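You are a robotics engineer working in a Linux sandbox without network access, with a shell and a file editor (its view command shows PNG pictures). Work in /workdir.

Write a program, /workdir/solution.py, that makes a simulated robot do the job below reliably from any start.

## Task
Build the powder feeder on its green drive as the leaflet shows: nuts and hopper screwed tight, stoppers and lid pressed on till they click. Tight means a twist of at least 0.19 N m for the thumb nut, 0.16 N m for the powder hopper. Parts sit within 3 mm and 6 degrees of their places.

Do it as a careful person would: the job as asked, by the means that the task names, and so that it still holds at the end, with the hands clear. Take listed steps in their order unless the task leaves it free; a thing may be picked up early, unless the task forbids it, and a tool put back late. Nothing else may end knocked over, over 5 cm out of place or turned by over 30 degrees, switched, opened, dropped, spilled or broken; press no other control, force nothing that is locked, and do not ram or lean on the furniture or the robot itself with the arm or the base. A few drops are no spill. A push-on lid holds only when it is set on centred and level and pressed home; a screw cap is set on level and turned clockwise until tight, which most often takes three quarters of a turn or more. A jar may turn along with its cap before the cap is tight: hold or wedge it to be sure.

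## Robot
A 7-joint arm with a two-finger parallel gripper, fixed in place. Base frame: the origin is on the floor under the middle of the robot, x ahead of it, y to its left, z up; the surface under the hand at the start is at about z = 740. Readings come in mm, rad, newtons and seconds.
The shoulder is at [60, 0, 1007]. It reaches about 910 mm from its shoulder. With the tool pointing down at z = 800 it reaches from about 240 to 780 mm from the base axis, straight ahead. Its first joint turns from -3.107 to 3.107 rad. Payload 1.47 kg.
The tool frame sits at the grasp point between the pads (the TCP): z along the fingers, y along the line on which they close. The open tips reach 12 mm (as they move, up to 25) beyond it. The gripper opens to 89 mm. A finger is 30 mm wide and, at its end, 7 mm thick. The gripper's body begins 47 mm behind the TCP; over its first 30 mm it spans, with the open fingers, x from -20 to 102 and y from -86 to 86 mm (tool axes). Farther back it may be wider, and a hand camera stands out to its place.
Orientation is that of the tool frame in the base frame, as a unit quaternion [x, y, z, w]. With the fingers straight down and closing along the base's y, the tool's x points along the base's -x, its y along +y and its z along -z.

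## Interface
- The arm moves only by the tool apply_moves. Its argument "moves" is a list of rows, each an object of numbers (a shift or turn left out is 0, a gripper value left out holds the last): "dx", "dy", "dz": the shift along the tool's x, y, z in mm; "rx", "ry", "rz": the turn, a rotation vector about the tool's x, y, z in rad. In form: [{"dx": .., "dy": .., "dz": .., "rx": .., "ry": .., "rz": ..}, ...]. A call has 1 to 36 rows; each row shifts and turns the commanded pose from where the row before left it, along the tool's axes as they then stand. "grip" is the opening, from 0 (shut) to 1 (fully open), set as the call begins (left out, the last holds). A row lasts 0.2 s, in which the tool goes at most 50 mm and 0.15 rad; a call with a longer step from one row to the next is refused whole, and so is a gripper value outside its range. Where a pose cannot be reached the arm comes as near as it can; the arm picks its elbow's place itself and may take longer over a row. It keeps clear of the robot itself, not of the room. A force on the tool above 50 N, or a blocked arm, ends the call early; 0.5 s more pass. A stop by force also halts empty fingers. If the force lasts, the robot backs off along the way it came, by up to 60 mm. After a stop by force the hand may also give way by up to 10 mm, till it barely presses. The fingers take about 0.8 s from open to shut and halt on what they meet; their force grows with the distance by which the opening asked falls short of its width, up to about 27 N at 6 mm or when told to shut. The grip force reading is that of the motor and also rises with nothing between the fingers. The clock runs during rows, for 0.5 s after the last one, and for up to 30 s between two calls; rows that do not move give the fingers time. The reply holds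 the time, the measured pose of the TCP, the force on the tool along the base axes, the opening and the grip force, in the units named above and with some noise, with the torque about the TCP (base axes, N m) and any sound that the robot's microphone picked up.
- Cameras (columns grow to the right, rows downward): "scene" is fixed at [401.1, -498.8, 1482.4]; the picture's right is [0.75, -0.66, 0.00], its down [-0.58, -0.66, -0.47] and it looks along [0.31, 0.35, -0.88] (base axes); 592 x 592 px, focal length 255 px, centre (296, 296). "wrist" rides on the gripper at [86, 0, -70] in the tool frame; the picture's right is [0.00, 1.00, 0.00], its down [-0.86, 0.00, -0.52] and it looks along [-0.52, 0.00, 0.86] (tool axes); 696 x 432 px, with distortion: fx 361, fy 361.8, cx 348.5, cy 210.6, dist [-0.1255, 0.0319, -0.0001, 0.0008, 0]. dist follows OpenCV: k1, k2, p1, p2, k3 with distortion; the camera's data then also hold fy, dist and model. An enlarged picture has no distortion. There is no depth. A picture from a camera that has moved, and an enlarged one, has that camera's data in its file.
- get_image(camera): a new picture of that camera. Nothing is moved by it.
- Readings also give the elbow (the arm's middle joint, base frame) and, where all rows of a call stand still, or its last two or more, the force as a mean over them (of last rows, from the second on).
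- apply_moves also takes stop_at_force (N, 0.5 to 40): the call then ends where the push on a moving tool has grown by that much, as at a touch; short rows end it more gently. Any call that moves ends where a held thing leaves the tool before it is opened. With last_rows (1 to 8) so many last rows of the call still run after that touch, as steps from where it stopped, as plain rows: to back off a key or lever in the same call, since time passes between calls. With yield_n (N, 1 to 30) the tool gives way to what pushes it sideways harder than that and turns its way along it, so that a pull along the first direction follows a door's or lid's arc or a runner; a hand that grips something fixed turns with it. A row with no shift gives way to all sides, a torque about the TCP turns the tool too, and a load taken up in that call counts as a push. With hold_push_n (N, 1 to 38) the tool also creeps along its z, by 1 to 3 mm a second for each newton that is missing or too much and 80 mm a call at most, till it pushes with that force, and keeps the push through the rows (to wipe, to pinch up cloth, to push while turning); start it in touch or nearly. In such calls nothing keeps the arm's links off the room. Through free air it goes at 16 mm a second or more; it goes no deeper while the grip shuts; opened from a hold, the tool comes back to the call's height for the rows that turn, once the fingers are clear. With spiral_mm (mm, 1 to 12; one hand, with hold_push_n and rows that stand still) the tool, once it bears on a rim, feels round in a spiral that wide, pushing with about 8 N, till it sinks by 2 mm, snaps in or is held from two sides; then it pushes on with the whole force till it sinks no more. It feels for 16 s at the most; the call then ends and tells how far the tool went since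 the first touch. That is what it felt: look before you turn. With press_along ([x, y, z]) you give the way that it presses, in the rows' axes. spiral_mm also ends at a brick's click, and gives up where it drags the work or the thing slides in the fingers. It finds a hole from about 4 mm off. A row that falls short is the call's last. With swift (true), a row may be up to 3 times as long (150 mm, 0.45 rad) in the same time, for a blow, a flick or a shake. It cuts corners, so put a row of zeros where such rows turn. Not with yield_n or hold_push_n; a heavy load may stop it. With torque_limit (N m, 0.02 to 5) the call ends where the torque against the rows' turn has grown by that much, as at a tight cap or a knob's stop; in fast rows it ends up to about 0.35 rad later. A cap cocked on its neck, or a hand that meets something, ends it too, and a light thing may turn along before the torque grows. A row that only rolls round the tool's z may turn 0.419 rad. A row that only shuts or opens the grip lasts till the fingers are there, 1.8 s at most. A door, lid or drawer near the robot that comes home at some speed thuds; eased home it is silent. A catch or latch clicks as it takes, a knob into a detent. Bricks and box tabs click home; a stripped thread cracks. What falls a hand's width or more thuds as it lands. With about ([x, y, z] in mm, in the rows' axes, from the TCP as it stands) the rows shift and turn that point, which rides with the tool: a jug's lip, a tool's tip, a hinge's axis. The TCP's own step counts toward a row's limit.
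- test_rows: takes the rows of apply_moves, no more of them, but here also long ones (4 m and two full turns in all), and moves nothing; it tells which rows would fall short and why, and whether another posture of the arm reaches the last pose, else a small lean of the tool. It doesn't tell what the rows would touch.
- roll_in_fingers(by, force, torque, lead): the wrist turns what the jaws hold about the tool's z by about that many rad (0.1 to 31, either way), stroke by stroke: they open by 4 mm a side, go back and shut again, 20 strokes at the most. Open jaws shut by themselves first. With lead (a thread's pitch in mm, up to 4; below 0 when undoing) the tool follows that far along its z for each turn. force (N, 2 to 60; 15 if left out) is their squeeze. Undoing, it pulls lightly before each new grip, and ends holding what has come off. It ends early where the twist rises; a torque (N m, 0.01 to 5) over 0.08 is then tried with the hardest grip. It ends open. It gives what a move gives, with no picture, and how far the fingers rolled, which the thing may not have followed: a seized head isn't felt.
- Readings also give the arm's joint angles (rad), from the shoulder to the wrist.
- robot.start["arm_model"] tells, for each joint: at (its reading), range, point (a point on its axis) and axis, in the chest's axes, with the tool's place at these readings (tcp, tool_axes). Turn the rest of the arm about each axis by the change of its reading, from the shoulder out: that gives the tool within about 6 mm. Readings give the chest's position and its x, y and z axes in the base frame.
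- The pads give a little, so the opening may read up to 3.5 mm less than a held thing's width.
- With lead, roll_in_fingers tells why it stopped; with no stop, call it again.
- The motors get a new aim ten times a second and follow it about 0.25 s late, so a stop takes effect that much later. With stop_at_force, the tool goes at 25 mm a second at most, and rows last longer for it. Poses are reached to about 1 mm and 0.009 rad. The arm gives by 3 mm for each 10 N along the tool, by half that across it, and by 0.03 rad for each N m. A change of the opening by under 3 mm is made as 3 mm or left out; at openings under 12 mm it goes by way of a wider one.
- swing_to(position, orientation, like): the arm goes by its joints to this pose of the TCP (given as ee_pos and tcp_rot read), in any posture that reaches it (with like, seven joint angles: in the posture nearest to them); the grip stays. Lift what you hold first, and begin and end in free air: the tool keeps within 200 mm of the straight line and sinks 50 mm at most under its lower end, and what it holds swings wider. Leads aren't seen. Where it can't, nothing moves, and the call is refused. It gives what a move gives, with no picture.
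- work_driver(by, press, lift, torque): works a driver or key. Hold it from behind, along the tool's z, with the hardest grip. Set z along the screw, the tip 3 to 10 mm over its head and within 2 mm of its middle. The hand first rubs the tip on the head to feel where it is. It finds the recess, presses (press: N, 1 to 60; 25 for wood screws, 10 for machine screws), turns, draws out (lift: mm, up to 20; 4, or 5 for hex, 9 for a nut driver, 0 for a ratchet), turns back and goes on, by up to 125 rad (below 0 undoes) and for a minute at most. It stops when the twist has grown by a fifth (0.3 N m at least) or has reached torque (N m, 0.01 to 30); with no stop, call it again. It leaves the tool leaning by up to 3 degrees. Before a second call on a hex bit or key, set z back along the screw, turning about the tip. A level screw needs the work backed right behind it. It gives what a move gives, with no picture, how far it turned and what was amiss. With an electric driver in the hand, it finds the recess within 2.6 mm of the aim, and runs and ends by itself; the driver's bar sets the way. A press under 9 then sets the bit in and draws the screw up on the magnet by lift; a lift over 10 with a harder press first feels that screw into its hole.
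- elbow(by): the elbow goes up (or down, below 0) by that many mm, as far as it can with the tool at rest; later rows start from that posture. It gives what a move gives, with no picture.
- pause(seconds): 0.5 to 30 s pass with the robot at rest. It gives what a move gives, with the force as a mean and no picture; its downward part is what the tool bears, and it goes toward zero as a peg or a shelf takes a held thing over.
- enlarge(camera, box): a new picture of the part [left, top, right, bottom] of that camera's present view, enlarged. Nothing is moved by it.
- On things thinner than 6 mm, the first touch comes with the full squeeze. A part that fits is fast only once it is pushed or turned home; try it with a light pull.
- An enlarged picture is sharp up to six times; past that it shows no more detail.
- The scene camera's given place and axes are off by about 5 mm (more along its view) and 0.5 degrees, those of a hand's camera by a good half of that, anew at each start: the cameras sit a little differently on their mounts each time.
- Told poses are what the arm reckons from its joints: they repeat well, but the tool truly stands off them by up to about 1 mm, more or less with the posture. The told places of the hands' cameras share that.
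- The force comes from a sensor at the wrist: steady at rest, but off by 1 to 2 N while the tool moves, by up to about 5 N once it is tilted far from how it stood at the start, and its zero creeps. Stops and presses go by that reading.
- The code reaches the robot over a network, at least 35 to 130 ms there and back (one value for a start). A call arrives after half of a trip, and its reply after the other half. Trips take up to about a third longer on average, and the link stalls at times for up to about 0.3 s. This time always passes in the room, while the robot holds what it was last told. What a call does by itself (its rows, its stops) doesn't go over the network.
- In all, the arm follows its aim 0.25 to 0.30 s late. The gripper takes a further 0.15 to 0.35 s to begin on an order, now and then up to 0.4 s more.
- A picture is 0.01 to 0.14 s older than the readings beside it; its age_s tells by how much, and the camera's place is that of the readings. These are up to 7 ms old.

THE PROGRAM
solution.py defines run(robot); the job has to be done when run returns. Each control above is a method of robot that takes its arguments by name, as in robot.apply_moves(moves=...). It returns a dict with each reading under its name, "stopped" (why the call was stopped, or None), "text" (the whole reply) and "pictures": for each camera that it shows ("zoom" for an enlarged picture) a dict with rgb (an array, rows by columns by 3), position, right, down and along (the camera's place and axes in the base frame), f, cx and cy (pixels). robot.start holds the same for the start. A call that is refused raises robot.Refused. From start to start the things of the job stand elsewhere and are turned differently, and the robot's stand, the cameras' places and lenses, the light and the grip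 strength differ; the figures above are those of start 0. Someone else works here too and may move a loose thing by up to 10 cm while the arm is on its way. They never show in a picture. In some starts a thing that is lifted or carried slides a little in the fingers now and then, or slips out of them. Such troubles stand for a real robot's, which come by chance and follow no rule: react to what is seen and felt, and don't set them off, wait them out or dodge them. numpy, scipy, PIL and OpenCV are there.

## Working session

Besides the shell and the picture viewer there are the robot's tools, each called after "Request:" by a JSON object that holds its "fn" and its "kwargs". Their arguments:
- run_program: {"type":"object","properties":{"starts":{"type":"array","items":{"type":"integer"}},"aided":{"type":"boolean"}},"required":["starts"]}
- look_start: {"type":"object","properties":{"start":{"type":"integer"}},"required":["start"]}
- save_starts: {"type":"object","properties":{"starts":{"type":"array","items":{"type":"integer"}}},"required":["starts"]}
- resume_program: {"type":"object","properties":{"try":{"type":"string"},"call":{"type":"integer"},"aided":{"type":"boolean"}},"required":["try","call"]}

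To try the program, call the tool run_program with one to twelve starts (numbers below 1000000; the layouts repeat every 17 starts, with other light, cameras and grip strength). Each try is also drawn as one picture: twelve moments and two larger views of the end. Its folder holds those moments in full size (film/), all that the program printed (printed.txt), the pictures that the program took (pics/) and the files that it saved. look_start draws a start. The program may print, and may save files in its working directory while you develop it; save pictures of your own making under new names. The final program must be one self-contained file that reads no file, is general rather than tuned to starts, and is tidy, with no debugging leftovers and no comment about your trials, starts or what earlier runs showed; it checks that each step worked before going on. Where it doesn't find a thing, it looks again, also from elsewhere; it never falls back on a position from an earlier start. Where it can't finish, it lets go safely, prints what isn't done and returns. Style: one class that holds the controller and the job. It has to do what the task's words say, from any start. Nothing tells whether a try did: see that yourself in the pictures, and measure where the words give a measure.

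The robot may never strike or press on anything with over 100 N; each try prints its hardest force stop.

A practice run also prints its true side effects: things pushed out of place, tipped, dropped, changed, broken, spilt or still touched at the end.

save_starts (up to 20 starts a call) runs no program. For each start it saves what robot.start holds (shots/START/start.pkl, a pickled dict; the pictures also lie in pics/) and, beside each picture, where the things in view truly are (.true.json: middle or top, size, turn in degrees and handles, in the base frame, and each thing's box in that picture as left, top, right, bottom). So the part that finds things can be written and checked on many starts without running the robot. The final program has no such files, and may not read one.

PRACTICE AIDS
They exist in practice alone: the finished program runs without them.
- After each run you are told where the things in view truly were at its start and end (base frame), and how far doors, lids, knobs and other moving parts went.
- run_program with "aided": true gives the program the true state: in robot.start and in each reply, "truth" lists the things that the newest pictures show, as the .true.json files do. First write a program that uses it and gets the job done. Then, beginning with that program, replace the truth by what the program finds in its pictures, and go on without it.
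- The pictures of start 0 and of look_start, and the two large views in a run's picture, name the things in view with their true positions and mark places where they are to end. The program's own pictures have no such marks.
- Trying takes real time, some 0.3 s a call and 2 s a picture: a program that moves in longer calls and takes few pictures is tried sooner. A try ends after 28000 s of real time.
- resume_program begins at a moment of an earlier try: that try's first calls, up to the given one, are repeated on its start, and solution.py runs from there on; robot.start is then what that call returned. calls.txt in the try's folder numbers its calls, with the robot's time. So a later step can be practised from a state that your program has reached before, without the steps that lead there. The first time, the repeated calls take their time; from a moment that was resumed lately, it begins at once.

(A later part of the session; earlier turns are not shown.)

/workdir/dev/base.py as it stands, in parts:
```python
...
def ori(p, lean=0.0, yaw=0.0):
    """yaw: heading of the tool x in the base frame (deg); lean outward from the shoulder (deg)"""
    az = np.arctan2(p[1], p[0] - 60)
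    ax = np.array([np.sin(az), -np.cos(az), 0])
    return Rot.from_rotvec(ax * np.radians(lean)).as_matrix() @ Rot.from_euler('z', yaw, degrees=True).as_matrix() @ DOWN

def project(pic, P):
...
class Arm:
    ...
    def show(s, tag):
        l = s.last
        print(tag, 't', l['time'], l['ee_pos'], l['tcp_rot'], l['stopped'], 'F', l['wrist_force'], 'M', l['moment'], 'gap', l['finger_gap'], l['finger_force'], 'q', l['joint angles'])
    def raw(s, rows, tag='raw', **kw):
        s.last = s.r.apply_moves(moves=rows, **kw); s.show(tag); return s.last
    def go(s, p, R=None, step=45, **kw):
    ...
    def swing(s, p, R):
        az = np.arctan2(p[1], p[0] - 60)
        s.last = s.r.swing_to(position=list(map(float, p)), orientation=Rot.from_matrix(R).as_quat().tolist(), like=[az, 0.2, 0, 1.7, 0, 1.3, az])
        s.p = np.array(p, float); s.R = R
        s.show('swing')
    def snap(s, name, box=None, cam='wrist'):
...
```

Request:
{"fn": "run_program", "kwargs": {"starts": [1,2,4,7,11,13,14,16], "aided": true}}

```text
start 1: the program ran to its end; ended at 18 s after 13 calls; force stops 0; side effects: none; picture: runs/008_start1/film.png
truly, at the start (base frame, mm): white thrust washer middle [712.0, 85.0, 771.0], turned 90.0 degrees; metering disc middle [794.0, -360.0, 748.0], turned 89.0 degrees; chamber ring middle [770.0, -255.0, 753.0], turned 90.0 degrees; chamber cover middle [642.0, -271.0, 752.0], turned -83.0 degrees; brass washer middle [660.0, 80.0, 771.0], turned 90.0 degrees; brass washer middle [660.0, 130.0, 771.0], turned 90.0 degrees; spreader shoe middle [608.0, 80.0, 760.0], turned 90.0 degrees; suction shoe middle [608.0, 130.0, 760.0], turned 90.0 degrees; stirrer middle [785.0, 120.0, 795.0], turned 90.0 degrees; thumb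 nut middle [680.0, 181.0, 770.0], turned 91.0 degrees; thumb nut middle [660.0, 230.0, 770.0], turned 90.0 degrees; gas stopper middle [608.0, 180.0, 768.0], turned 90.0 degrees; outlet stopper middle [608.0, 230.0, 768.0], turned 90.0 degrees; powder hopper middle [525.0, -309.0, 788.0], turned -65.0 degrees; hopper lid middle [890.0, 183.0, 757.0], turned 60.0 degrees
truly, at the end (base frame, mm): white thrust washer middle [712.0, 85.0, 771.0], turned 90.0 degrees; metering disc middle [794.0, -360.0, 748.0], turned 89.0 degrees; chamber ring middle [770.0, -255.0, 753.0], turned 90.0 degrees; chamber cover middle [642.0, -271.0, 752.0], turned -83.0 degrees; brass washer middle [660.0, 80.0, 771.0], turned 90.0 degrees; brass washer middle [660.0, 130.0, 771.0], turned 90.0 degrees; spreader shoe middle [608.0, 80.0, 760.0], turned 90.0 degrees; suction shoe middle [608.0, 130.0, 760.0], turned 90.0 degrees; stirrer middle [785.0, 120.0, 795.0], turned 90.0 degrees; thumb nut middle [680.0, 181.0, 770.0], turned 91.0 degrees; thumb nut middle [660.0, 230.0, 770.0], turned 90.0 degrees; gas stopper middle [608.0, 180.0, 768.0], turned 90.0 degrees; outlet stopper middle [608.0, 230.0, 768.0], turned 90.0 degrees; powder hopper middle [525.0, -309.0, 788.0], turned -65.0 degrees; hopper lid middle [890.0, 183.0, 757.0], turned 60.0 degrees
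swing t 3.8 [500.4, 0.5, 1049.6] [0.996, -0.002, 0.089, -0.001] None F [-0.2, -0.3, 0.1] M [0.04, -0.03, 0.01] gap 88.7 0.0 q [0.01, -0.274, -0.009, 2.136, -0.003, 1.101, 0.009]
go [ 661.6  150.  1070. ] t 6.2 [661.4, 148.9, 1070.7] [0.969, 0.118, 0.215, -0.026] None F [-0.2, -0.6, 0.0] M [0.07, -0.03, 0.03] gap 88.7 0.1 q [0.136, 0.154, 0.117, 1.716, -0.028, 0.838, 0.017]
go [ 670.6 -107.7 1070. ] t 9.0 [670.1, -107.0, 1069.7] [0.973, -0.086, 0.215, 0.019] None F [-0.3, -0.5, 0.0] M [0.07, -0.04, 0.04] gap 88.7 0.1 q [-0.093, 0.154, -0.087, 1.717, 0.019, 0.836, -0.009]
go [ 585.8 -328.5 1070. ] t 11.1 [585.8, -328.5, 1070.5] [0.939, -0.268, 0.208, 0.058] None F [-0.4, 0.0, -0.4] M [-0.02, -0.06, 0.01] gap 88.7 0.0 q [-0.307, 0.159, -0.272, 1.714, 0.068, 0.84, -0.045]
go [ 448.3 -282.1 1070. ] t 13.5 [449.0, -282.5, 1070.1] [0.929, -0.301, 0.206, 0.067] None F [0.1, -0.2, 0.1] M [0.01, 0.01, 0.0] gap 88.7 0.0 q [-0.33, -0.328, -0.267, 2.222, -0.134, 0.805, 0.098]
go [ 535.3  -66.8 1070. ] t 15.6 [536.0, -67.2, 1070.1] [0.974, -0.07, 0.215, 0.015] None F [-0.1, -0.5, 0.0] M [0.05, 0.0, 0.03] gap 88.7 0.1 q [-0.073, -0.316, -0.059, 2.224, -0.031, 0.801, 0.026]
go [ 505.   179.8 1070. ] t 17.6 [505.0, 179.9, 1069.8] [0.958, 0.186, 0.213, -0.041] None F [0.1, -0.3, 0.2] M [0.05, 0.01, 0.04] gap 88.7 0.2 q [0.204, -0.325, 0.161, 2.227, 0.079, 0.798, -0.059]

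start 2: the program ran to its end; ended at 32 s after 25 calls; force stops 0; side effects: none; picture: runs/008_start2/film.png
truly, at the start (base frame, mm): white thrust washer middle [712.0, 85.0, 771.0], turned 90.0 degrees; metering disc middle [801.0, -395.0, 748.0], turned 75.0 degrees; chamber ring middle [761.0, -212.0, 753.0], turned 76.0 degrees; chamber cover middle [599.0, -285.0, 752.0], turned -108.0 degrees; brass washer middle [660.0, 80.0, 771.0], turned 90.0 degrees; brass washer middle [660.0, 130.0, 771.0], turned 90.0 degrees; spreader shoe middle [608.0, 80.0, 760.0], turned 90.0 degrees; suction shoe middle [608.0, 130.0, 760.0], turned 90.0 degrees; stirrer middle [785.0, 120.0, 795.0], turned 90.0 degrees; thumb nut middle [698.0, 183.0, 770.0], turned 86.0 degrees; thumb nut middle [680.0, 240.0, 770.0], turned 85.0 degrees; gas stopper middle [608.0, 180.0, 768.0], turned 90.0 degrees; outlet stopper middle [608.0, 230.0, 768.0], turned 90.0 degrees; powder hopper middle [555.0, -444.0, 788.0], turned -129.0 degrees; hopper lid middle [765.0, 245.0, 757.0], turned 96.0 degrees
truly, at the end (base frame, mm): white thrust washer middle [712.0, 85.0, 771.0], turned 90.0 degrees; metering disc middle [801.0, -395.0, 748.0], turned 75.0 degrees; chamber ring middle [761.0, -212.0, 753.0], turned 76.0 degrees; chamber cover middle [599.0, -285.0, 752.0], turned -108.0 degrees; brass washer middle [660.0, 80.0, 771.0], turned 90.0 degrees; brass washer middle [660.0, 130.0, 771.0], turned 90.0 degrees; spreader shoe middle [608.0, 80.0, 760.0], turned 90.0 degrees; suction shoe middle [608.0, 130.0, 760.0], turned 90.0 degrees; stirrer middle [785.0, 120.0, 795.0], turned 90.0 degrees; thumb nut middle [698.0, 183.0, 770.0], turned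 86.0 degrees; thumb nut middle [680.0, 240.0, 770.0], turned 85.0 degrees; gas stopper middle [608.0, 180.0, 768.0], turned 90.0 degrees; outlet stopper middle [608.0, 230.0, 768.0], turned 90.0 degrees; powder hopper middle [555.0, -444.0, 788.0], turned -129.0 degrees; hopper lid middle [765.0, 245.0, 757.0], turned 96.0 degrees; feeder leaflet middle [951.0, -92.0, 873.0], turned -95.0 degrees
1070. ] t 7.3 [670.5, -107.8, 1069.2] [0.973, -0.085, 0.214, 0.02] None F [0.3, 1.0, -0.3] M [-0.14, 0.02, -0.1] gap 88.8 0.1 q [-0.117, 0.155, -0.063, 1.714, 0.012, 0.84, -0.009]
go [ 585.8 -328.5 1070. ] t 9.2 [585.4, -328.3, 1070.5] [0.939, -0.268, 0.209, 0.058] None F [0.4, 1.3, -0.1] M [-0.16, 0.06, -0.09] gap 88.8 0.0 q [-0.328, 0.157, -0.25, 1.716, 0.061, 0.838, -0.042]
go [ 448.3 -282.1 1070. ] t 10.9 [448.2, -282.2, 1069.8] [0.929, -0.3, 0.207, 0.066] None F [-0.2, 0.6, -0.7] M [-0.1, -0.05, -0.02] gap 88.8 0.0 q [-0.351, -0.332, -0.25, 2.227, -0.12, 0.799, 0.086]
go [ 535.3  -66.8 1070. ] t 12.8 [535.1, -67.2, 1070.4] [0.973, -0.069, 0.218, 0.015] None F [-0.4, 1.0, -0.4] M [-0.13, -0.07, -0.08] gap 88.8 0.1 q [-0.094, -0.321, -0.042, 2.229, -0.023, 0.794, 0.017]
go [ 505.   179.8 1070. ] t 14.7 [505.2, 179.9, 1069.8] [0.959, 0.185, 0.21, -0.04] None F [0.1, 0.8, -0.6] M [-0.08, -0.03, -0.07] gap 88.8 0.1 q [0.185, -0.321, 0.178, 2.222, 0.086, 0.806, -0.063]
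go [ 650.  -30. 1050.] t 17.0 [650.8, -30.8, 1050.8] [0.833, -0.145, 0.465, -0.263] None F [0.2, 0.6, -1.1] M [-0.01, -0.12, -0.16] gap 88.8 0.1 q [0.476, -0.049, -0.56, 2.175, 1.758, 0.377, -1.3]
raw t 18.4 [650.1, -30.5, 1050.3] [0.833, -0.145, 0.465, -0.262] None F [-0.6, 1.0, -1.2] M [-0.02, -0.21, -0.23] gap 88.8 0.1 q [0.475, -0.049, -0.559, 2.176, 1.758, 0.374, -1.3]
go [ 650.  -30. 1050.] t 21.5 [649.8, -30.8, 1050.7] [0.693, 0.486, 0.512, 0.142] None F [-0.4, 1.5, -1.2] M [-0.06, -0.2, -0.27] gap 88.8 0.0 q [0.431, -0.051, -0.513, 2.176, 1.745, 0.374, -2.857]
raw t 22.9 [649.9, -30.4, 1050.6] [0.693, 0.486, 0.512, 0.142] None F [-0.3, 1.2, -0.9] M [-0.04, -0.15, -0.22] gap 88.8 0.1 q [0.431, -0.049, -0.513, 2.176, 1.744, 0.374, -2.857]
go [ 650.  -30. 1050.] t 26.0 [649.8, -30.6, 1050.1] [0.833, -0.146, 0.464, -0.264] None F [-0.7, 1.1, -0.9] M [-0.04, -0.16, -0.24] gap 31.6 0.2 q [0.414, -0.049, -0.499, 2.178, 1.756, 0.382, -1.295]
raw t 27.4 [649.8, -30.5, 1050.3] [0.833, -0.145, 0.464, -0.264] None F [-0.7, 1.2, -0.9] M [-0.04, -0.16, -0.25] gap 31.6 0.0 q [0.414, -0.049, -0.499, 2.178, 1.756, 0.382, -1.297]
go [ 650.  -30. 1050.] t 30.5 [650.1, -30.2, 1050.1] [0.693, 0.487, 0.512, 0.143] None F [-0.2, 0.9, -0.8] M [-0.03, -0.12, -0.19] gap 31.6 0.1 q [0.375, -0.047, -0.457, 2.176, 1.747, 0.375, -2.857]
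raw t 31.9 [650.1, -30.1, 1050.1] [0.694, 0.486, 0.512, 0.142] None F [-0.2, 1.1, -0.8] M [-0.04, -0.13, -0.21] gap 31.6 0.1 q [0.375, -0.047, -0.457, 2.176, 1.745, 0.375, -2.854]

start 4: the program ran to its end; ended at 17 s after 13 calls; force stops 0; side effects: none; picture: runs/008_start4/film.png
truly, at the start (base frame, mm): white thrust washer middle [712.0, 85.0, 771.0], turned 90.0 degrees; metering disc middle [791.0, -412.0, 748.0], turned 90.0 degrees; chamber ring middle [756.0, -239.0, 753.0], turned 65.0 degrees; chamber cover middle [545.0, -253.0, 752.0], turned -59.0 degrees; brass washer middle [660.0, 80.0, 771.0], turned 90.0 degrees; brass washer middle [660.0, 130.0, 771.0], turned 90.0 degrees; spreader shoe middle [608.0, 80.0, 760.0], turned 90.0 degrees; suction shoe middle [608.0, 130.0, 760.0], turned 90.0 degrees; stirrer middle [785.0, 120.0, 795.0], turned 90.0 degrees; thumb nut middle [698.0, 185.0, 770.0], turned 103.0 degrees; thumb nut middle [650.0, 167.0, 770.0], turned 93.0 degrees; gas stopper middle [608.0, 180.0, 768.0], turned 90.0 degrees; outlet stopper middle [608.0, 230.0, 768.0], turned 90.0 degrees; powder hopper middle [680.0, -369.0, 788.0], turned -73.0 degrees; hopper lid middle [803.0, 230.0, 757.0], turned 70.0 degrees; locating pin middle [570.0, -511.0, 763.0], turned 90.0 degrees
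truly, at the end (base frame, mm): white thrust washer middle [712.0, 85.0, 771.0], turned 90.0 degrees; metering disc middle [791.0, -412.0, 748.0], turned 90.0 degrees; chamber ring middle [756.0, -239.0, 753.0], turned 65.0 degrees; chamber cover middle [545.0, -253.0, 752.0], turned -59.0 degrees; brass washer middle [660.0, 80.0, 771.0], turned 90.0 degrees; brass washer middle [660.0, 130.0, 771.0], turned 90.0 degrees; spreader shoe middle [608.0, 80.0, 760.0], turned 90.0 degrees; suction shoe middle [608.0, 130.0, 760.0], turned 90.0 degrees; stirrer middle [785.0, 120.0, 795.0], turned 90.0 degrees; thumb nut middle [698.0, 185.0, 770.0], turned 103.0 degrees; thumb nut middle [650.0, 167.0, 770.0], turned 93.0 degrees; gas stopper middle [608.0, 180.0, 768.0], turned 90.0 degrees; outlet stopper middle [608.0, 230.0, 768.0], turned 90.0 degrees; powder hopper middle [680.0, -369.0, 788.0], turned -73.0 degrees; hopper lid middle [803.0, 230.0, 757.0], turned 70.0 degrees
swing t 3.7 [500.2, 0.7, 1050.4] [0.996, 0.003, 0.086, 0.0] None F [-0.5, 0.1, 0.5] M [0.0, -0.06, 0.02] gap 88.9 0.0 q [-0.007, -0.271, 0.007, 2.129, 0.003, 1.11, -0.005]
go [ 661.6  150.  1070. ] t 6.0 [661.1, 149.2, 1071.2] [0.969, 0.118, 0.216, -0.026] None F [-0.7, 0.6, 0.5] M [-0.07, -0.04, 0.0] gap 88.9 0.1 q [0.117, 0.15, 0.136, 1.719, -0.031, 0.834, 0.021]
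go [ 670.6 -107.7 1070. ] t 8.7 [670.7, -106.5, 1070.9] [0.973, -0.083, 0.216, 0.018] None F [-0.6, 0.0, 0.5] M [0.02, -0.04, 0.05] gap 88.9 0.2 q [-0.112, 0.154, -0.066, 1.716, 0.019, 0.838, -0.016]
go [ 585.8 -328.5 1070. ] t 10.7 [585.4, -327.7, 1070.8] [0.939, -0.269, 0.209, 0.058] None F [-1.1, -0.2, -0.1] M [0.05, -0.15, 0.08] gap 88.9 0.2 q [-0.323, 0.155, -0.255, 1.717, 0.063, 0.838, -0.04]
go [ 448.3 -282.1 1070. ] t 12.9 [448.5, -282.6, 1070.7] [0.929, -0.301, 0.205, 0.066] None F [-0.9, -0.2, -0.1] M [0.04, -0.14, 0.08] gap 88.9 0.1 q [-0.346, -0.328, -0.255, 2.22, -0.124, 0.806, 0.089]
go [ 535.3  -66.8 1070. ] t 14.8 [535.2, -66.7, 1069.8] [0.974, -0.071, 0.215, 0.016] None F [-1.0, -0.1, 0.4] M [0.03, -0.1, 0.06] gap 88.9 0.1 q [-0.089, -0.318, -0.044, 2.225, -0.024, 0.801, 0.024]
go [ 505.   179.8 1070. ] t 16.6 [505.7, 179.9, 1070.3] [0.958, 0.186, 0.213, -0.038] None F [-0.3, 0.6, 0.8] M [-0.07, 0.04, 0.01] gap 88.9 0.1 q [0.187, -0.323, 0.178, 2.224, 0.079, 0.801, -0.059]

start 7: the program ran to its end; ended at 15 s after 13 calls; force stops 0; side effects: none; picture: runs/008_start7/film.png
truly, at the start (base frame, mm): white thrust washer middle [712.0, 85.0, 771.0], turned 90.0 degrees; metering disc middle [780.0, -373.0, 748.0], turned 108.0 degrees; chamber ring middle [740.0, -231.0, 753.0], turned 86.0 degrees; chamber cover middle [590.0, -286.0, 752.0], turned -105.0 degrees; brass washer middle [660.0, 80.0, 771.0], turned 90.0 degrees; brass washer middle [660.0, 130.0, 771.0], turned 90.0 degrees; spreader shoe middle [608.0, 80.0, 760.0], turned 90.0 degrees; suction shoe middle [608.0, 130.0, 760.0], turned 90.0 degrees; stirrer middle [785.0, 120.0, 795.0], turned 90.0 degrees; thumb nut middle [649.0, 170.0, 770.0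], turned 80.0 degrees; thumb nut middle [694.0, 234.0, 770.0], turned 97.0 degrees; gas stopper middle [608.0, 180.0, 768.0], turned 90.0 degrees; outlet stopper middle [608.0, 230.0, 768.0], turned 90.0 degrees; powder hopper middle [621.0, -439.0, 788.0], turned -97.0 degrees; hopper lid middle [783.0, 260.0, 757.0], turned 83.0 degrees
truly, at the end (base frame, mm): white thrust washer middle [712.0, 85.0, 771.0], turned 90.0 degrees; metering disc middle [780.0, -373.0, 748.0], turned 108.0 degrees; chamber ring middle [740.0, -231.0, 753.0], turned 86.0 degrees; chamber cover middle [590.0, -286.0, 752.0], turned -105.0 degrees; brass washer middle [660.0, 80.0, 771.0], turned 90.0 degrees; brass washer middle [660.0, 130.0, 771.0], turned 90.0 degrees; spreader shoe middle [608.0, 80.0, 760.0], turned 90.0 degrees; suction shoe middle [608.0, 130.0, 760.0], turned 90.0 degrees; stirrer middle [785.0, 120.0, 795.0], turned 90.0 degrees; thumb nut middle [649.0, 170.0, 770.0], turned 80.0 degrees; thumb nut middle [694.0, 234.0, 770.0], turned 97.0 degrees; gas stopper middle [608.0, 180.0, 768.0], turned 90.0 degrees; outlet stopper middle [608.0, 230.0, 768.0], turned 90.0 degrees; powder hopper middle [621.0, -439.0, 788.0], turned -97.0 degrees; hopper lid middle [783.0, 260.0, 757.0], turned 83.0 degrees
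swing t 3.8 [500.0, -0.5, 1050.1] [0.996, -0.001, 0.086, 0.0] None F [-0.2, 0.1, 0.0] M [0.0, -0.02, 0.0] gap 88.8 0.0 q [-0.002, -0.271, 0.0, 2.129, 0.0, 1.11, 0.0]
go [ 661.6  150.  1070. ] t 5.3 [662.4, 150.4, 1070.0] [0.97, 0.118, 0.212, -0.026] None F [-0.4, -0.2, 0.2] M [0.03, -0.07, 0.0] gap 88.8 0.0 q [0.126, 0.162, 0.129, 1.705, -0.031, 0.845, 0.023]
go [ 670.6 -107.7 1070. ] t 7.2 [670.5, -107.0, 1070.7] [0.973, -0.084, 0.216, 0.015] None F [0.0, 0.2, 0.5] M [-0.02, 0.01, -0.01] gap 88.8 0.1 q [-0.108, 0.154, -0.073, 1.716, 0.026, 0.836, -0.017]
go [ 585.8 -328.5 1070. ] t 9.1 [585.9, -328.3, 1070.4] [0.938, -0.27, 0.207, 0.059] None F [0.1, -0.4, -0.3] M [0.04, -0.02, 0.01] gap 88.8 0.1 q [-0.316, 0.161, -0.262, 1.712, 0.059, 0.84, -0.035]
go [ 448.3 -282.1 1070. ] t 10.8 [448.2, -281.6, 1070.1] [0.929, -0.299, 0.206, 0.066] None F [-0.1, -0.1, 0.1] M [0.02, -0.02, 0.01] gap 88.8 0.1 q [-0.337, -0.332, -0.26, 2.227, -0.129, 0.803, 0.091]
go [ 535.3  -66.8 1070. ] t 12.6 [535.0, -66.8, 1070.4] [0.974, -0.068, 0.217, 0.015] None F [-0.3, -0.1, 0.1] M [0.01, -0.04, 0.01] gap 88.8 0.0 q [-0.08, -0.321, -0.052, 2.229, -0.026, 0.796, 0.019]
go [ 505.   179.8 1070. ] t 14.5 [504.7, 180.3, 1070.1] [0.958, 0.186, 0.213, -0.039] None F [0.5, -0.2, -0.1] M [0.04, 0.03, 0.03] gap 88.8 0.0 q [0.195, -0.325, 0.173, 2.227, 0.077, 0.799, -0.054]

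start 11: the program ran to its end; ended at 17 s after 13 calls; force stops 0; side effects: none; picture: runs/008_start11/film.png
truly, at the start (base frame, mm): white thrust washer middle [712.0, 85.0, 771.0], turned 90.0 degrees; metering disc middle [836.0, -381.0, 748.0], turned 75.0 degrees; chamber ring middle [700.0, -270.0, 753.0], turned 65.0 degrees; chamber cover middle [515.0, -224.0, 752.0], turned -95.0 degrees; brass washer middle [660.0, 80.0, 771.0], turned 90.0 degrees; brass washer middle [660.0, 130.0, 771.0], turned 90.0 degrees; spreader shoe middle [608.0, 80.0, 760.0], turned 90.0 degrees; suction shoe middle [608.0, 130.0, 760.0], turned 90.0 degrees; stirrer middle [785.0, 120.0, 795.0], turned 90.0 degrees; thumb nut middle [691.0, 183.0, 770.0], turned 66.0 degrees; thumb nut middle [675.0, 232.0, 770.0], turned 89.0 degrees; gas stopper middle [608.0, 180.0, 768.0], turned 90.0 degrees; outlet stopper middle [608.0, 230.0, 768.0], turned 90.0 degrees; powder hopper middle [636.0, -399.0, 788.0], turned -69.0 degrees; hopper lid middle [774.0, 221.0, 757.0], turned 112.0 degrees; locating pin middle [570.0, -511.0, 763.0], turned 90.0 degrees
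truly, at the end (base frame, mm): white thrust washer middle [712.0, 85.0, 771.0], turned 90.0 degrees; metering disc middle [836.0, -381.0, 748.0], turned 75.0 degrees; chamber ring middle [700.0, -270.0, 753.0], turned 65.0 degrees; chamber cover middle [515.0, -224.0, 752.0], turned -95.0 degrees; brass washer middle [660.0, 80.0, 771.0], turned 90.0 degrees; brass washer middle [660.0, 130.0, 771.0], turned 90.0 degrees; spreader shoe middle [608.0, 80.0, 760.0], turned 90.0 degrees; suction shoe middle [608.0, 130.0, 760.0], turned 90.0 degrees; stirrer middle [785.0, 120.0, 795.0], turned 90.0 degrees; thumb nut middle [691.0, 183.0, 770.0], turned 66.0 degrees; thumb nut middle [675.0, 232.0, 770.0], turned 89.0 degrees; gas stopper middle [608.0, 180.0, 768.0], turned 90.0 degrees; outlet stopper middle [608.0, 230.0, 768.0], turned 90.0 degrees; powder hopper middle [636.0, -399.0, 788.0], turned -69.0 degrees; hopper lid middle [774.0, 221.0, 757.0], turned 112.0 degrees
swing t 3.6 [499.5, 0.4, 1049.8] [0.996, -0.001, 0.086, -0.001] None F [0.1, 0.4, 0.0] M [-0.06, 0.02, -0.02] gap 88.8 0.0 q [-0.051, -0.272, 0.044, 2.133, 0.017, 1.108, -0.012]
go [ 661.6  150.  1070. ] t 6.0 [661.3, 149.1, 1070.4] [0.969, 0.119, 0.214, -0.025] None F [0.0, 0.5, 0.1] M [-0.06, 0.01, -0.04] gap 88.8 0.2 q [0.08, 0.155, 0.178, 1.716, -0.044, 0.84, 0.026]
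go [ 670.6 -107.7 1070. ] t 8.9 [670.4, -106.7, 1069.6] [0.973, -0.084, 0.215, 0.019] None F [0.0, 0.8, 0.0] M [-0.11, 0.01, -0.05] gap 88.8 0.0 q [-0.145, 0.154, -0.03, 1.717, 0.003, 0.836, -0.002]
go [ 585.8 -328.5 1070. ] t 10.9 [585.6, -328.9, 1070.1] [0.939, -0.269, 0.208, 0.059] None F [0.2, 0.9, 0.1] M [-0.12, 0.04, -0.06] gap 88.8 0.0 q [-0.356, 0.157, -0.22, 1.716, 0.052, 0.838, -0.033]
go [ 448.3 -282.1 1070. ] t 13.3 [448.5, -282.5, 1070.2] [0.929, -0.301, 0.204, 0.065] None F [0.0, 0.7, -0.1] M [-0.09, 0.01, -0.04] gap 88.8 0.1 q [-0.377, -0.325, -0.225, 2.222, -0.108, 0.805, 0.077]
go [ 535.3  -66.8 1070. ] t 15.3 [535.8, -66.6, 1070.1] [0.974, -0.068, 0.217, 0.014] None F [-0.1, 0.7, -0.2] M [-0.1, -0.01, -0.05] gap 88.8 0.2 q [-0.117, -0.318, -0.021, 2.227, -0.007, 0.794, 0.005]
go [ 505.   179.8 1070. ] t 17.2 [505.9, 178.7, 1070.1] [0.958, 0.188, 0.212, -0.04] None F [0.0, -0.1, 0.0] M [0.0, 0.0, 0.0] gap 88.8 0.0 q [0.161, -0.323, 0.197, 2.222, 0.096, 0.805, -0.075]

start 13: the program ran to its end; ended at 16 s after 13 calls; force stops 0; side effects: none; picture: runs/008_start13/film.png
truly, at the start (base frame, mm): white thrust washer middle [712.0, 85.0, 771.0], turned 90.0 degrees; metering disc middle [730.0, -390.0, 748.0], turned 106.0 degrees; chamber ring middle [769.0, -165.0, 753.0], turned 58.0 degrees; chamber cover middle [526.0, -186.0, 752.0], turned -95.0 degrees; brass washer middle [660.0, 80.0, 771.0], turned 90.0 degrees; brass washer middle [660.0, 130.0, 771.0], turned 90.0 degrees; spreader shoe middle [608.0, 80.0, 760.0], turned 90.0 degrees; suction shoe middle [608.0, 130.0, 760.0], turned 90.0 degrees; stirrer middle [785.0, 120.0, 795.0], turned 90.0 degrees; thumb nut middle [698.0, 159.0, 770.0], turned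 97.0 degrees; thumb nut middle [661.0, 231.0, 770.0], turned 96.0 degrees; gas stopper middle [608.0, 180.0, 768.0], turned 90.0 degrees; outlet stopper middle [608.0, 230.0, 768.0], turned 90.0 degrees; powder hopper middle [570.0, -329.0, 788.0], turned -119.0 degrees; hopper lid middle [654.0, 298.0, 757.0], turned 90.0 degrees
truly, at the end (base frame, mm): white thrust washer middle [712.0, 85.0, 771.0], turned 90.0 degrees; metering disc middle [730.0, -390.0, 748.0], turned 106.0 degrees; chamber ring middle [769.0, -165.0, 753.0], turned 58.0 degrees; chamber cover middle [526.0, -186.0, 752.0], turned -95.0 degrees; brass washer middle [660.0, 80.0, 771.0], turned 90.0 degrees; brass washer middle [660.0, 130.0, 771.0], turned 90.0 degrees; spreader shoe middle [608.0, 80.0, 760.0], turned 90.0 degrees; suction shoe middle [608.0, 130.0, 760.0], turned 90.0 degrees; stirrer middle [785.0, 120.0, 795.0], turned 90.0 degrees; thumb nut middle [698.0, 159.0, 770.0], turned 97.0 degrees; thumb nut middle [661.0, 231.0, 770.0], turned 96.0 degrees; gas stopper middle [608.0, 180.0, 768.0], turned 90.0 degrees; outlet stopper middle [608.0, 230.0, 768.0], turned 90.0 degrees; powder hopper middle [570.0, -329.0, 788.0], turned -119.0 degrees; hopper lid middle [654.0, 298.0, 757.0], turned 90.0 degrees
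swing t 3.6 [499.7, -0.4, 1049.7] [0.996, -0.002, 0.085, -0.002] None F [-0.1, 0.2, -0.7] M [-0.02, -0.03, 0.0] gap 88.8 0.0 q [0.019, -0.271, -0.019, 2.131, -0.003, 1.11, 0.003]
go [ 661.6  150.  1070. ] t 6.0 [661.3, 149.5, 1070.9] [0.969, 0.117, 0.215, -0.026] None F [-0.4, 0.4, -0.9] M [-0.04, -0.11, -0.02] gap 88.8 0.0 q [0.143, 0.154, 0.108, 1.716, -0.026, 0.838, 0.019]
go [ 670.6 -107.7 1070. ] t 7.9 [670.4, -107.8, 1070.0] [0.973, -0.086, 0.215, 0.017] None F [-0.1, 1.2, -0.8] M [-0.17, -0.08, -0.06] gap 88.8 0.0 q [-0.091, 0.154, -0.093, 1.716, 0.028, 0.838, -0.017]
go [ 585.8 -328.5 1070. ] t 10.0 [585.1, -329.7, 1070.6] [0.938, -0.27, 0.209, 0.061] None F [-0.2, 0.7, -1.0] M [-0.12, -0.08, -0.02] gap 88.8 0.0 q [-0.3, 0.157, -0.281, 1.717, 0.061, 0.834, -0.038]
go [ 448.3 -282.1 1070. ] t 11.5 [447.7, -282.5, 1070.0] [0.928, -0.302, 0.209, 0.066] None F [0.0, 1.1, -1.4] M [-0.21, -0.08, -0.05] gap 88.8 0.1 q [-0.325, -0.337, -0.272, 2.231, -0.134, 0.798, 0.098]
go [ 535.3  -66.8 1070. ] t 13.5 [535.4, -67.8, 1071.1] [0.974, -0.069, 0.215, 0.018] None F [0.0, 0.5, -0.7] M [-0.07, -0.06, -0.02] gap 88.8 0.1 q [-0.07, -0.319, -0.063, 2.222, -0.038, 0.805, 0.028]
go [ 505.   179.8 1070. ] t 15.4 [504.9, 179.2, 1070.3] [0.958, 0.187, 0.212, -0.039] None F [0.1, 0.1, -0.4] M [-0.01, -0.03, -0.01] gap 88.8 0.0 q [0.208, -0.323, 0.159, 2.225, 0.073, 0.803, -0.058]

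start 14: the program ran to its end; ended at 14 s after 13 calls; force stops 0; side effects: none; picture: runs/008_start14/film.png
truly, at the start (base frame, mm): white thrust washer middle [712.0, 85.0, 771.0], turned 90.0 degrees; metering disc middle [828.0, -374.0, 748.0], turned 126.0 degrees; chamber ring middle [748.0, -200.0, 753.0], turned 86.0 degrees; chamber cover middle [498.0, -268.0, 752.0], turned -51.0 degrees; brass washer middle [660.0, 130.0, 771.0], turned 90.0 degrees; spreader shoe middle [608.0, 80.0, 760.0], turned 90.0 degrees; suction shoe middle [608.0, 130.0, 760.0], turned 90.0 degrees; stirrer middle [785.0, 120.0, 795.0], turned 90.0 degrees; thumb nut middle [697.0, 166.0, 770.0], turned 93.0 degrees; thumb nut middle [646.0, 174.0, 770.0], turned 72.0 degrees; gas stopper middle [608.0, 180.0, 768.0], turned 90.0 degrees; outlet stopper middle [608.0, 230.0, 768.0], turned 90.0 degrees; powder hopper middle [645.0, -324.0, 788.0], turned -67.0 degrees; hopper lid middle [853.0, 217.0, 757.0], turned 78.0 degrees
truly, at the end (base frame, mm): white thrust washer middle [712.0, 85.0, 771.0], turned 90.0 degrees; metering disc middle [828.0, -374.0, 748.0], turned 126.0 degrees; chamber ring middle [748.0, -200.0, 753.0], turned 86.0 degrees; chamber cover middle [498.0, -268.0, 752.0], turned -51.0 degrees; brass washer middle [660.0, 80.0, 771.0], turned 90.0 degrees; brass washer middle [660.0, 130.0, 771.0], turned 90.0 degrees; spreader shoe middle [608.0, 80.0, 760.0], turned 90.0 degrees; suction shoe middle [608.0, 130.0, 760.0], turned 90.0 degrees; stirrer middle [785.0, 120.0, 795.0], turned 90.0 degrees; thumb nut middle [697.0, 166.0, 770.0], turned 93.0 degrees; thumb nut middle [646.0, 174.0, 770.0], turned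 72.0 degrees; gas stopper middle [608.0, 180.0, 768.0], turned 90.0 degrees; outlet stopper middle [608.0, 230.0, 768.0], turned 90.0 degrees; powder hopper middle [645.0, -324.0, 788.0], turned -67.0 degrees; hopper lid middle [853.0, 217.0, 757.0], turned 78.0 degrees
swing t 3.2 [499.7, 0.1, 1049.8] [0.996, 0.002, 0.086, 0.0] None F [-0.1, -0.1, 0.3] M [0.01, -0.01, 0.01] gap 88.7 0.0 q [-0.007, -0.271, 0.007, 2.131, 0.002, 1.108, -0.005]
go [ 661.6  150.  1070. ] t 4.8 [661.8, 150.9, 1071.1] [0.969, 0.118, 0.213, -0.027] None F [-0.5, 0.0, 0.5] M [-0.01, -0.06, 0.0] gap 88.7 0.1 q [0.12, 0.159, 0.136, 1.709, -0.031, 0.843, 0.023]
go [ 670.6 -107.7 1070. ] t 6.6 [670.3, -107.0, 1070.4] [0.973, -0.085, 0.214, 0.017] None F [-0.1, 0.3, 0.4] M [-0.04, 0.0, 0.0] gap 88.7 0.2 q [-0.112, 0.154, -0.068, 1.714, 0.021, 0.841, -0.014]
go [ 585.8 -328.5 1070. ] t 8.5 [585.5, -328.7, 1070.6] [0.939, -0.268, 0.208, 0.059] None F [0.0, -0.1, 0.2] M [0.02, 0.0, 0.01] gap 88.7 0.0 q [-0.323, 0.157, -0.257, 1.716, 0.063, 0.838, -0.044]
go [ 448.3 -282.1 1070. ] t 10.1 [447.8, -282.5, 1069.9] [0.928, -0.302, 0.206, 0.068] None F [0.1, 0.0, 0.4] M [0.01, 0.01, 0.0] gap 88.7 0.1 q [-0.346, -0.332, -0.253, 2.225, -0.129, 0.805, 0.094]
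go [ 535.3  -66.8 1070. ] t 12.0 [535.6, -66.4, 1070.0] [0.974, -0.067, 0.218, 0.016] None F [0.1, -0.5, 0.1] M [0.06, 0.0, 0.03] gap 88.7 0.0 q [-0.087, -0.321, -0.047, 2.231, -0.024, 0.792, 0.017]
go [ 505.   179.8 1070. ] t 13.9 [504.7, 180.0, 1070.2] [0.958, 0.185, 0.214, -0.04] None F [-0.4, -0.2, 0.1] M [0.01, -0.06, -0.01] gap 88.7 0.1 q [0.19, -0.326, 0.175, 2.229, 0.082, 0.799, -0.058]

start 16: the program ran to its end; ended at 15 s after 13 calls; force stops 0; side effects: none; picture: runs/008_start16/film.png
truly, at the start (base frame, mm): white thrust washer middle [712.0, 85.0, 771.0], turned 90.0 degrees; metering disc middle [779.0, -375.0, 748.0], turned 88.0 degrees; chamber ring middle [773.0, -209.0, 753.0], turned 62.0 degrees; chamber cover middle [576.0, -273.0, 752.0], turned -61.0 degrees; brass washer middle [660.0, 80.0, 771.0], turned 90.0 degrees; brass washer middle [660.0, 130.0, 771.0], turned 90.0 degrees; spreader shoe middle [608.0, 80.0, 760.0], turned 90.0 degrees; suction shoe middle [608.0, 130.0, 760.0], turned 90.0 degrees; stirrer middle [785.0, 120.0, 795.0], turned 90.0 degrees; thumb nut middle [685.0, 185.0, 770.0], turned 92.0 degrees; gas stopper middle [608.0, 180.0, 768.0], turned 90.0 degrees; outlet stopper middle [608.0, 230.0, 768.0], turned 90.0 degrees; powder hopper middle [684.0, -439.0, 788.0], turned -80.0 degrees; hopper lid middle [796.0, 198.0, 757.0], turned 74.0 degrees
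truly, at the end (base frame, mm): white thrust washer middle [712.0, 85.0, 771.0], turned 90.0 degrees; metering disc middle [779.0, -375.0, 748.0], turned 88.0 degrees; chamber ring middle [773.0, -209.0, 753.0], turned 62.0 degrees; chamber cover middle [576.0, -273.0, 752.0], turned -61.0 degrees; brass washer middle [660.0, 80.0, 771.0], turned 90.0 degrees; brass washer middle [660.0, 130.0, 771.0], turned 90.0 degrees; spreader shoe middle [608.0, 80.0, 760.0], turned 90.0 degrees; suction shoe middle [608.0, 130.0, 760.0], turned 90.0 degrees; stirrer middle [785.0, 120.0, 795.0], turned 90.0 degrees; thumb nut middle [685.0, 185.0, 770.0], turned 92.0 degrees; thumb nut middle [684.0, 230.0, 770.0], turned 111.0 degrees; gas stopper middle [608.0, 180.0, 768.0], turned 90.0 degrees; outlet stopper middle [608.0, 230.0, 768.0], turned 90.0 degrees; powder hopper middle [684.0, -439.0, 788.0], turned -80.0 degrees; hopper lid middle [796.0, 198.0, 757.0], turned 74.0 degrees
swing t 3.4 [500.0, -0.2, 1049.5] [0.996, 0.0, 0.087, 0.0] None F [0.1, 0.6, -0.3] M [-0.09, 0.0, -0.02] gap 88.8 0.0 q [0.014, -0.271, -0.012, 2.133, -0.003, 1.105, 0.003]
go [ 661.6  150.  1070. ] t 5.1 [661.8, 150.0, 1071.0] [0.969, 0.119, 0.214, -0.027] None F [-0.2, -0.4, 0.6] M [0.01, 0.0, 0.0] gap 88.8 0.3 q [0.138, 0.155, 0.115, 1.712, -0.024, 0.84, 0.017]
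go [ 670.6 -107.7 1070. ] t 7.0 [670.6, -107.2, 1069.8] [0.973, -0.084, 0.215, 0.015] None F [0.0, 0.7, -0.1] M [-0.08, -0.01, -0.04] gap 88.8 0.1 q [-0.096, 0.155, -0.087, 1.714, 0.031, 0.838, -0.023]
go [ 585.8 -328.5 1070. ] t 8.9 [585.6, -328.7, 1071.1] [0.938, -0.269, 0.21, 0.059] None F [-0.2, 0.3, 0.4] M [-0.02, -0.02, 0.0] gap 88.8 0.0 q [-0.305, 0.155, -0.274, 1.719, 0.065, 0.834, -0.042]
go [ 448.3 -282.1 1070. ] t 10.6 [447.9, -282.0, 1070.3] [0.928, -0.301, 0.207, 0.065] None F [0.3, -0.3, 0.5] M [0.06, 0.08, 0.0] gap 88.8 0.0 q [-0.328, -0.333, -0.269, 2.227, -0.131, 0.801, 0.096]
go [ 535.3  -66.8 1070. ] t 12.6 [535.3, -67.2, 1069.9] [0.974, -0.067, 0.218, 0.015] None F [-0.4, -0.1, -0.7] M [-0.01, -0.1, 0.01] gap 88.8 0.1 q [-0.072, -0.321, -0.061, 2.231, -0.028, 0.792, 0.019]
go [ 505.   179.8 1070. ] t 14.5 [505.0, 179.6, 1070.3] [0.959, 0.183, 0.213, -0.038] None F [-0.4, 0.1, -0.3] M [-0.01, -0.06, -0.02] gap 88.8 0.0 q [0.201, -0.325, 0.166, 2.225, 0.07, 0.801, -0.045]
```

```bash
cd /workdir; python3 -c "
import cv2, numpy as np,os
def L(n): return cv2.resize(cv2.imread(n+'.png'),(464,288),interpolation=cv2.INTER_AREA)
rows=[np.hstack([L(f'runs/008_start{s}/S0'),L(f'runs/008_start{s}/S2'),L(f'runs/008_start{t}/S0'),L(f'runs/008_start{t}/S2')]) for s,t in [(1,2),(4,7),(11,13),(14,16)]]
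cv2.imwrite('pics/a.png', np.vstack(rows))
cv2.imwrite('pics/b.png', np.hstack([cv2.imread(f'runs/008_start2/G{i}.png') for i in (0,1,2)]))
"
```

```text
(no output)
```

View /workdir/pics/a.png

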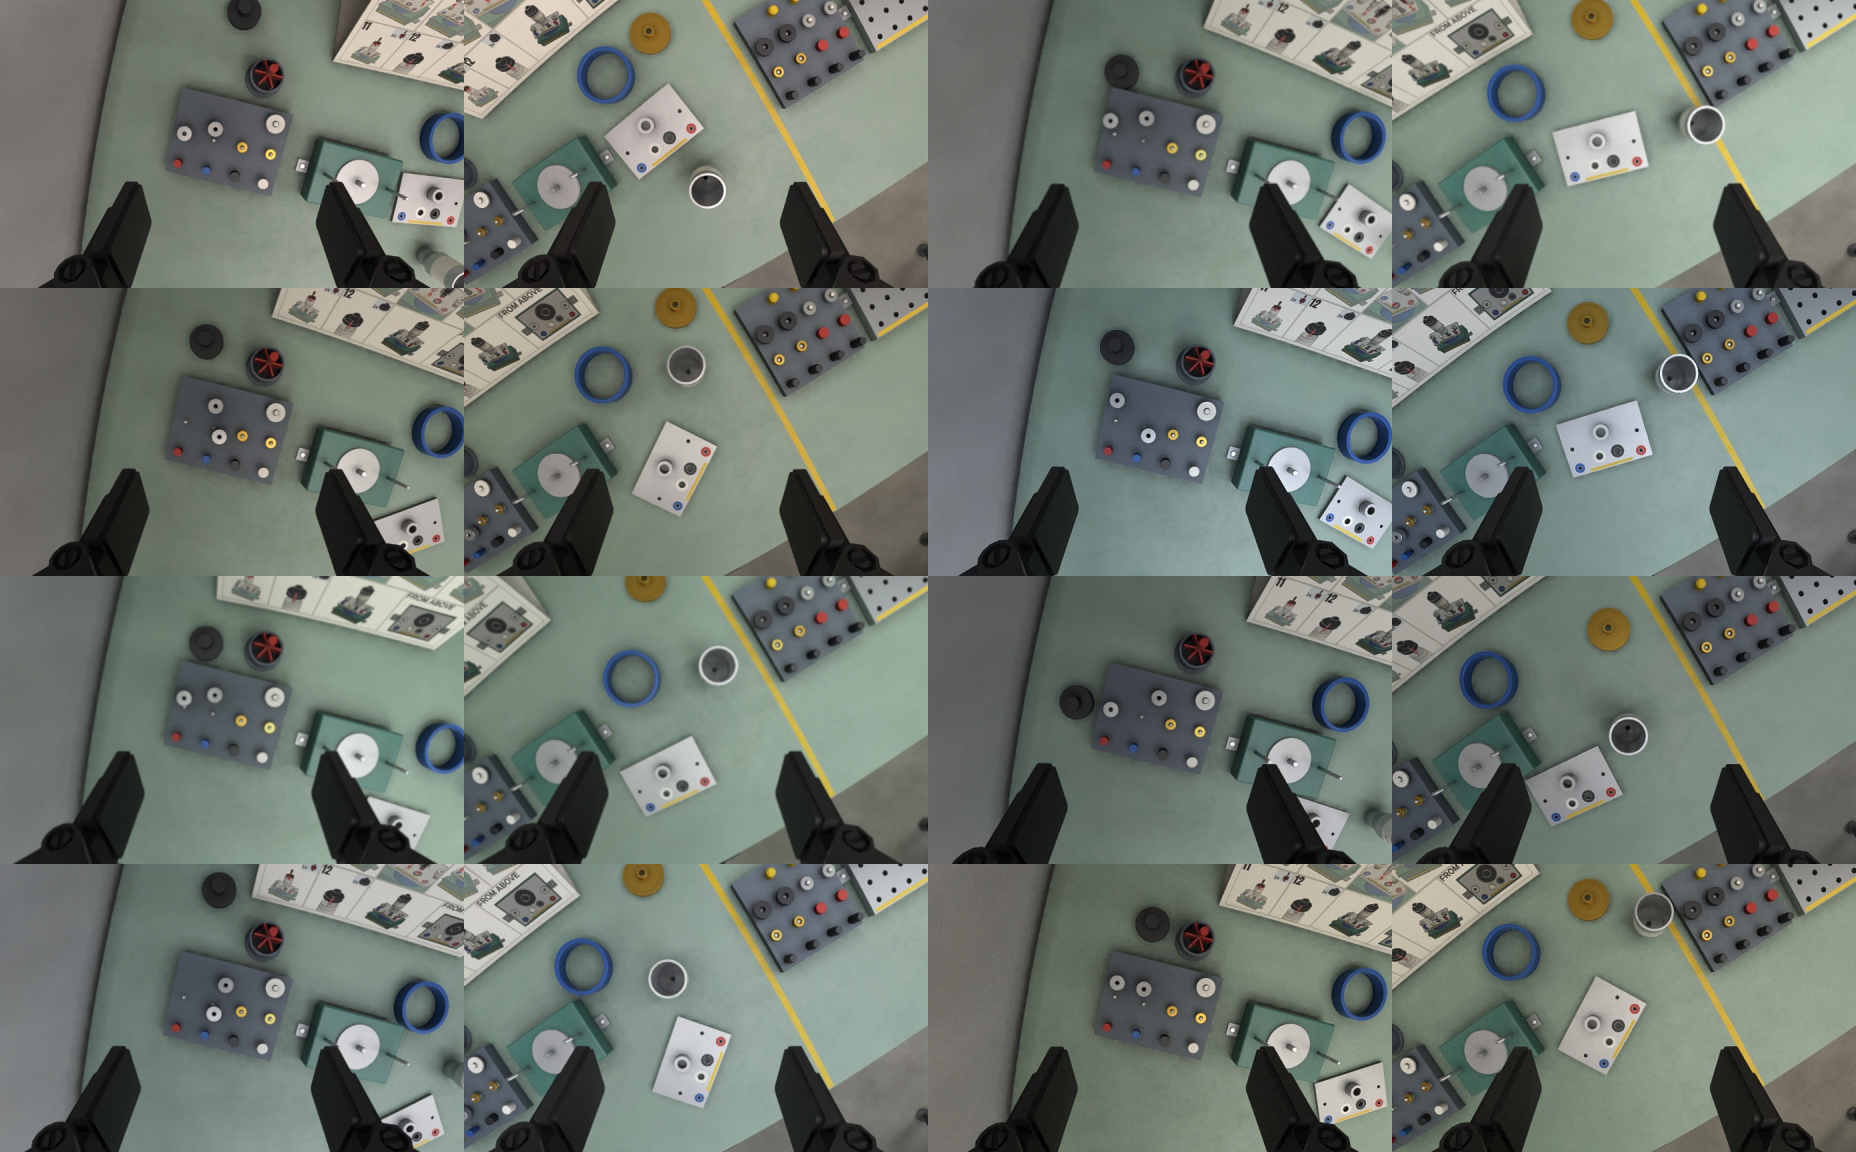

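View /workdir/pics/b.png

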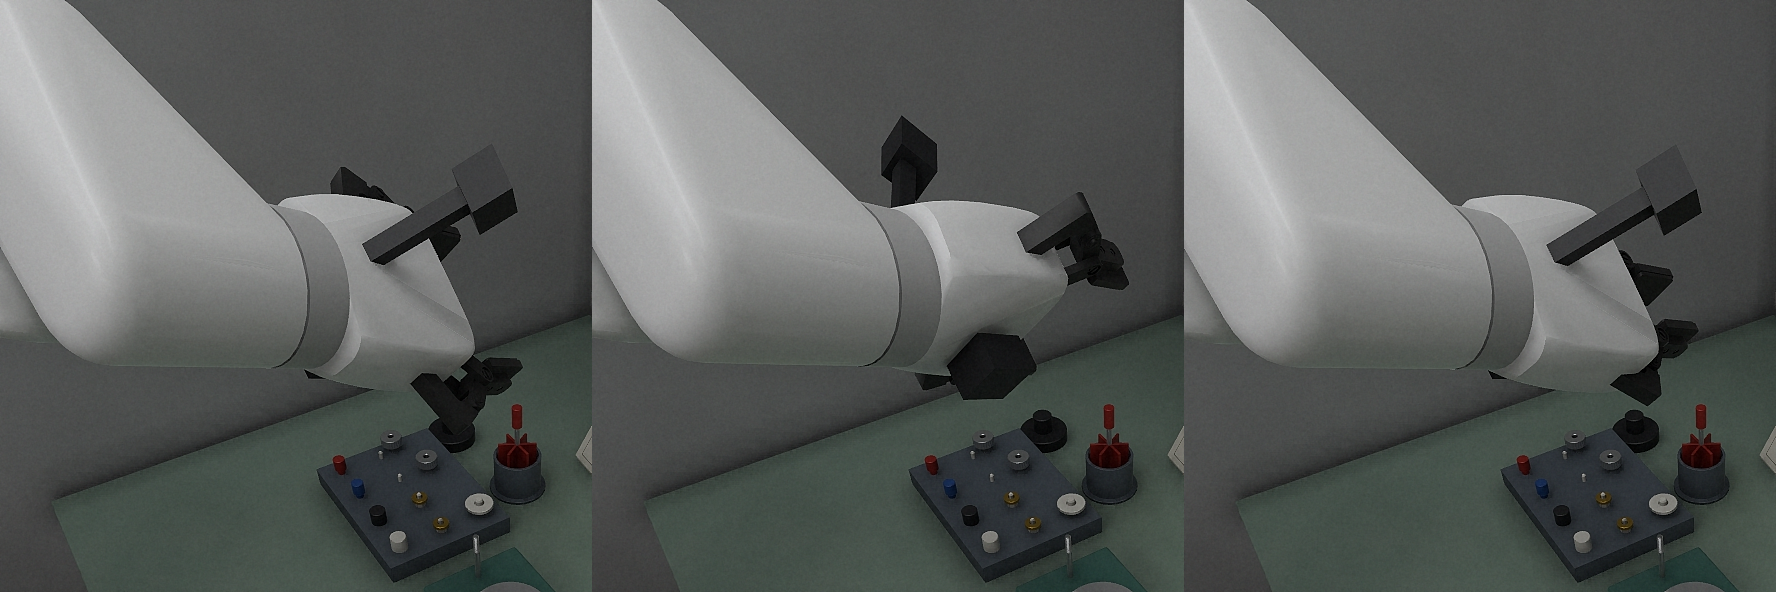

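```bash
cd /workdir; sed -i "s/^        print(tag, 't'/        log(tag, 't'/; s/^DOWN = /def log(*a):\n    with open('log.txt', 'a') as f: print(*a, file=f)\n\nDOWN = /" dev/base.py; cat dev/base.py > solution.py; cat >> solution.py <<'EOF'

def run(robot):
    a = Arm(robot)
    p = [550, 100, 1000]
    a.swing(p, ori(p, 0))
    sc = robot.start['pictures']['scene']
    p = np.array([620, 100, 950.])
    d = p + [0, 0, 100] - sc['position']; d /= np.linalg.norm(d)
    x = np.cross(d, [0, 0, 1]); x /= np.linalg.norm(x); z = np.cross(d, x)
    R0 = np.array([x, np.cross(z, x), z]).T
    for i, (yaw, g) in enumerate([(0, .35), (90, 1), (90, .35)]):
        a.go(p, R0 @ Rot.from_euler('z', yaw, degrees=True).as_matrix(), grip=g); a.raw([{}]*4)
        u, v = project(sc, a.p - 130*a.R[:, 2])
        a.snap(f'G{i}', [int(max(0,u-85)), int(max(0,v-85)), int(u+85), int(v+85)], 'scene')
EOF
```

```text
(no output)
```

Request:
{"fn": "run_program", "kwargs": {"starts": [2], "aided": true}}

```text
start 2: the program ran to its end; ended at 14 s after 10 calls; force stops 0; side effects: none; picture: runs/009_start2/film.png
truly, at the start (base frame, mm): white thrust washer middle [712.0, 85.0, 771.0], turned 90.0 degrees; metering disc middle [801.0, -395.0, 748.0], turned 75.0 degrees; chamber ring middle [761.0, -212.0, 753.0], turned 76.0 degrees; chamber cover middle [599.0, -285.0, 752.0], turned -108.0 degrees; brass washer middle [660.0, 80.0, 771.0], turned 90.0 degrees; brass washer middle [660.0, 130.0, 771.0], turned 90.0 degrees; spreader shoe middle [608.0, 80.0, 760.0], turned 90.0 degrees; suction shoe middle [608.0, 130.0, 760.0], turned 90.0 degrees; stirrer middle [785.0, 120.0, 795.0], turned 90.0 degrees; thumb nut middle [698.0, 183.0, 770.0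], turned 86.0 degrees; thumb nut middle [680.0, 240.0, 770.0], turned 85.0 degrees; gas stopper middle [608.0, 180.0, 768.0], turned 90.0 degrees; outlet stopper middle [608.0, 230.0, 768.0], turned 90.0 degrees; powder hopper middle [555.0, -444.0, 788.0], turned -129.0 degrees; hopper lid middle [765.0, 245.0, 757.0], turned 96.0 degrees
truly, at the end (base frame, mm): white thrust washer middle [712.0, 85.0, 771.0], turned 90.0 degrees; metering disc middle [801.0, -395.0, 748.0], turned 75.0 degrees; chamber ring middle [761.0, -212.0, 753.0], turned 76.0 degrees; chamber cover middle [599.0, -285.0, 752.0], turned -108.0 degrees; brass washer middle [660.0, 80.0, 771.0], turned 90.0 degrees; brass washer middle [660.0, 130.0, 771.0], turned 90.0 degrees; spreader shoe middle [608.0, 80.0, 760.0], turned 90.0 degrees; suction shoe middle [608.0, 130.0, 760.0], turned 90.0 degrees; stirrer middle [785.0, 120.0, 795.0], turned 90.0 degrees; thumb nut middle [698.0, 183.0, 770.0], turned 86.0 degrees; thumb nut middle [680.0, 240.0, 770.0], turned 85.0 degrees; gas stopper middle [608.0, 180.0, 768.0], turned 90.0 degrees; outlet stopper middle [608.0, 230.0, 768.0], turned 90.0 degrees; powder hopper middle [555.0, -444.0, 788.0], turned -129.0 degrees; hopper lid middle [765.0, 245.0, 757.0], turned 96.0 degrees; feeder leaflet middle [951.0, -92.0, 873.0], turned -95.0 degrees
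```

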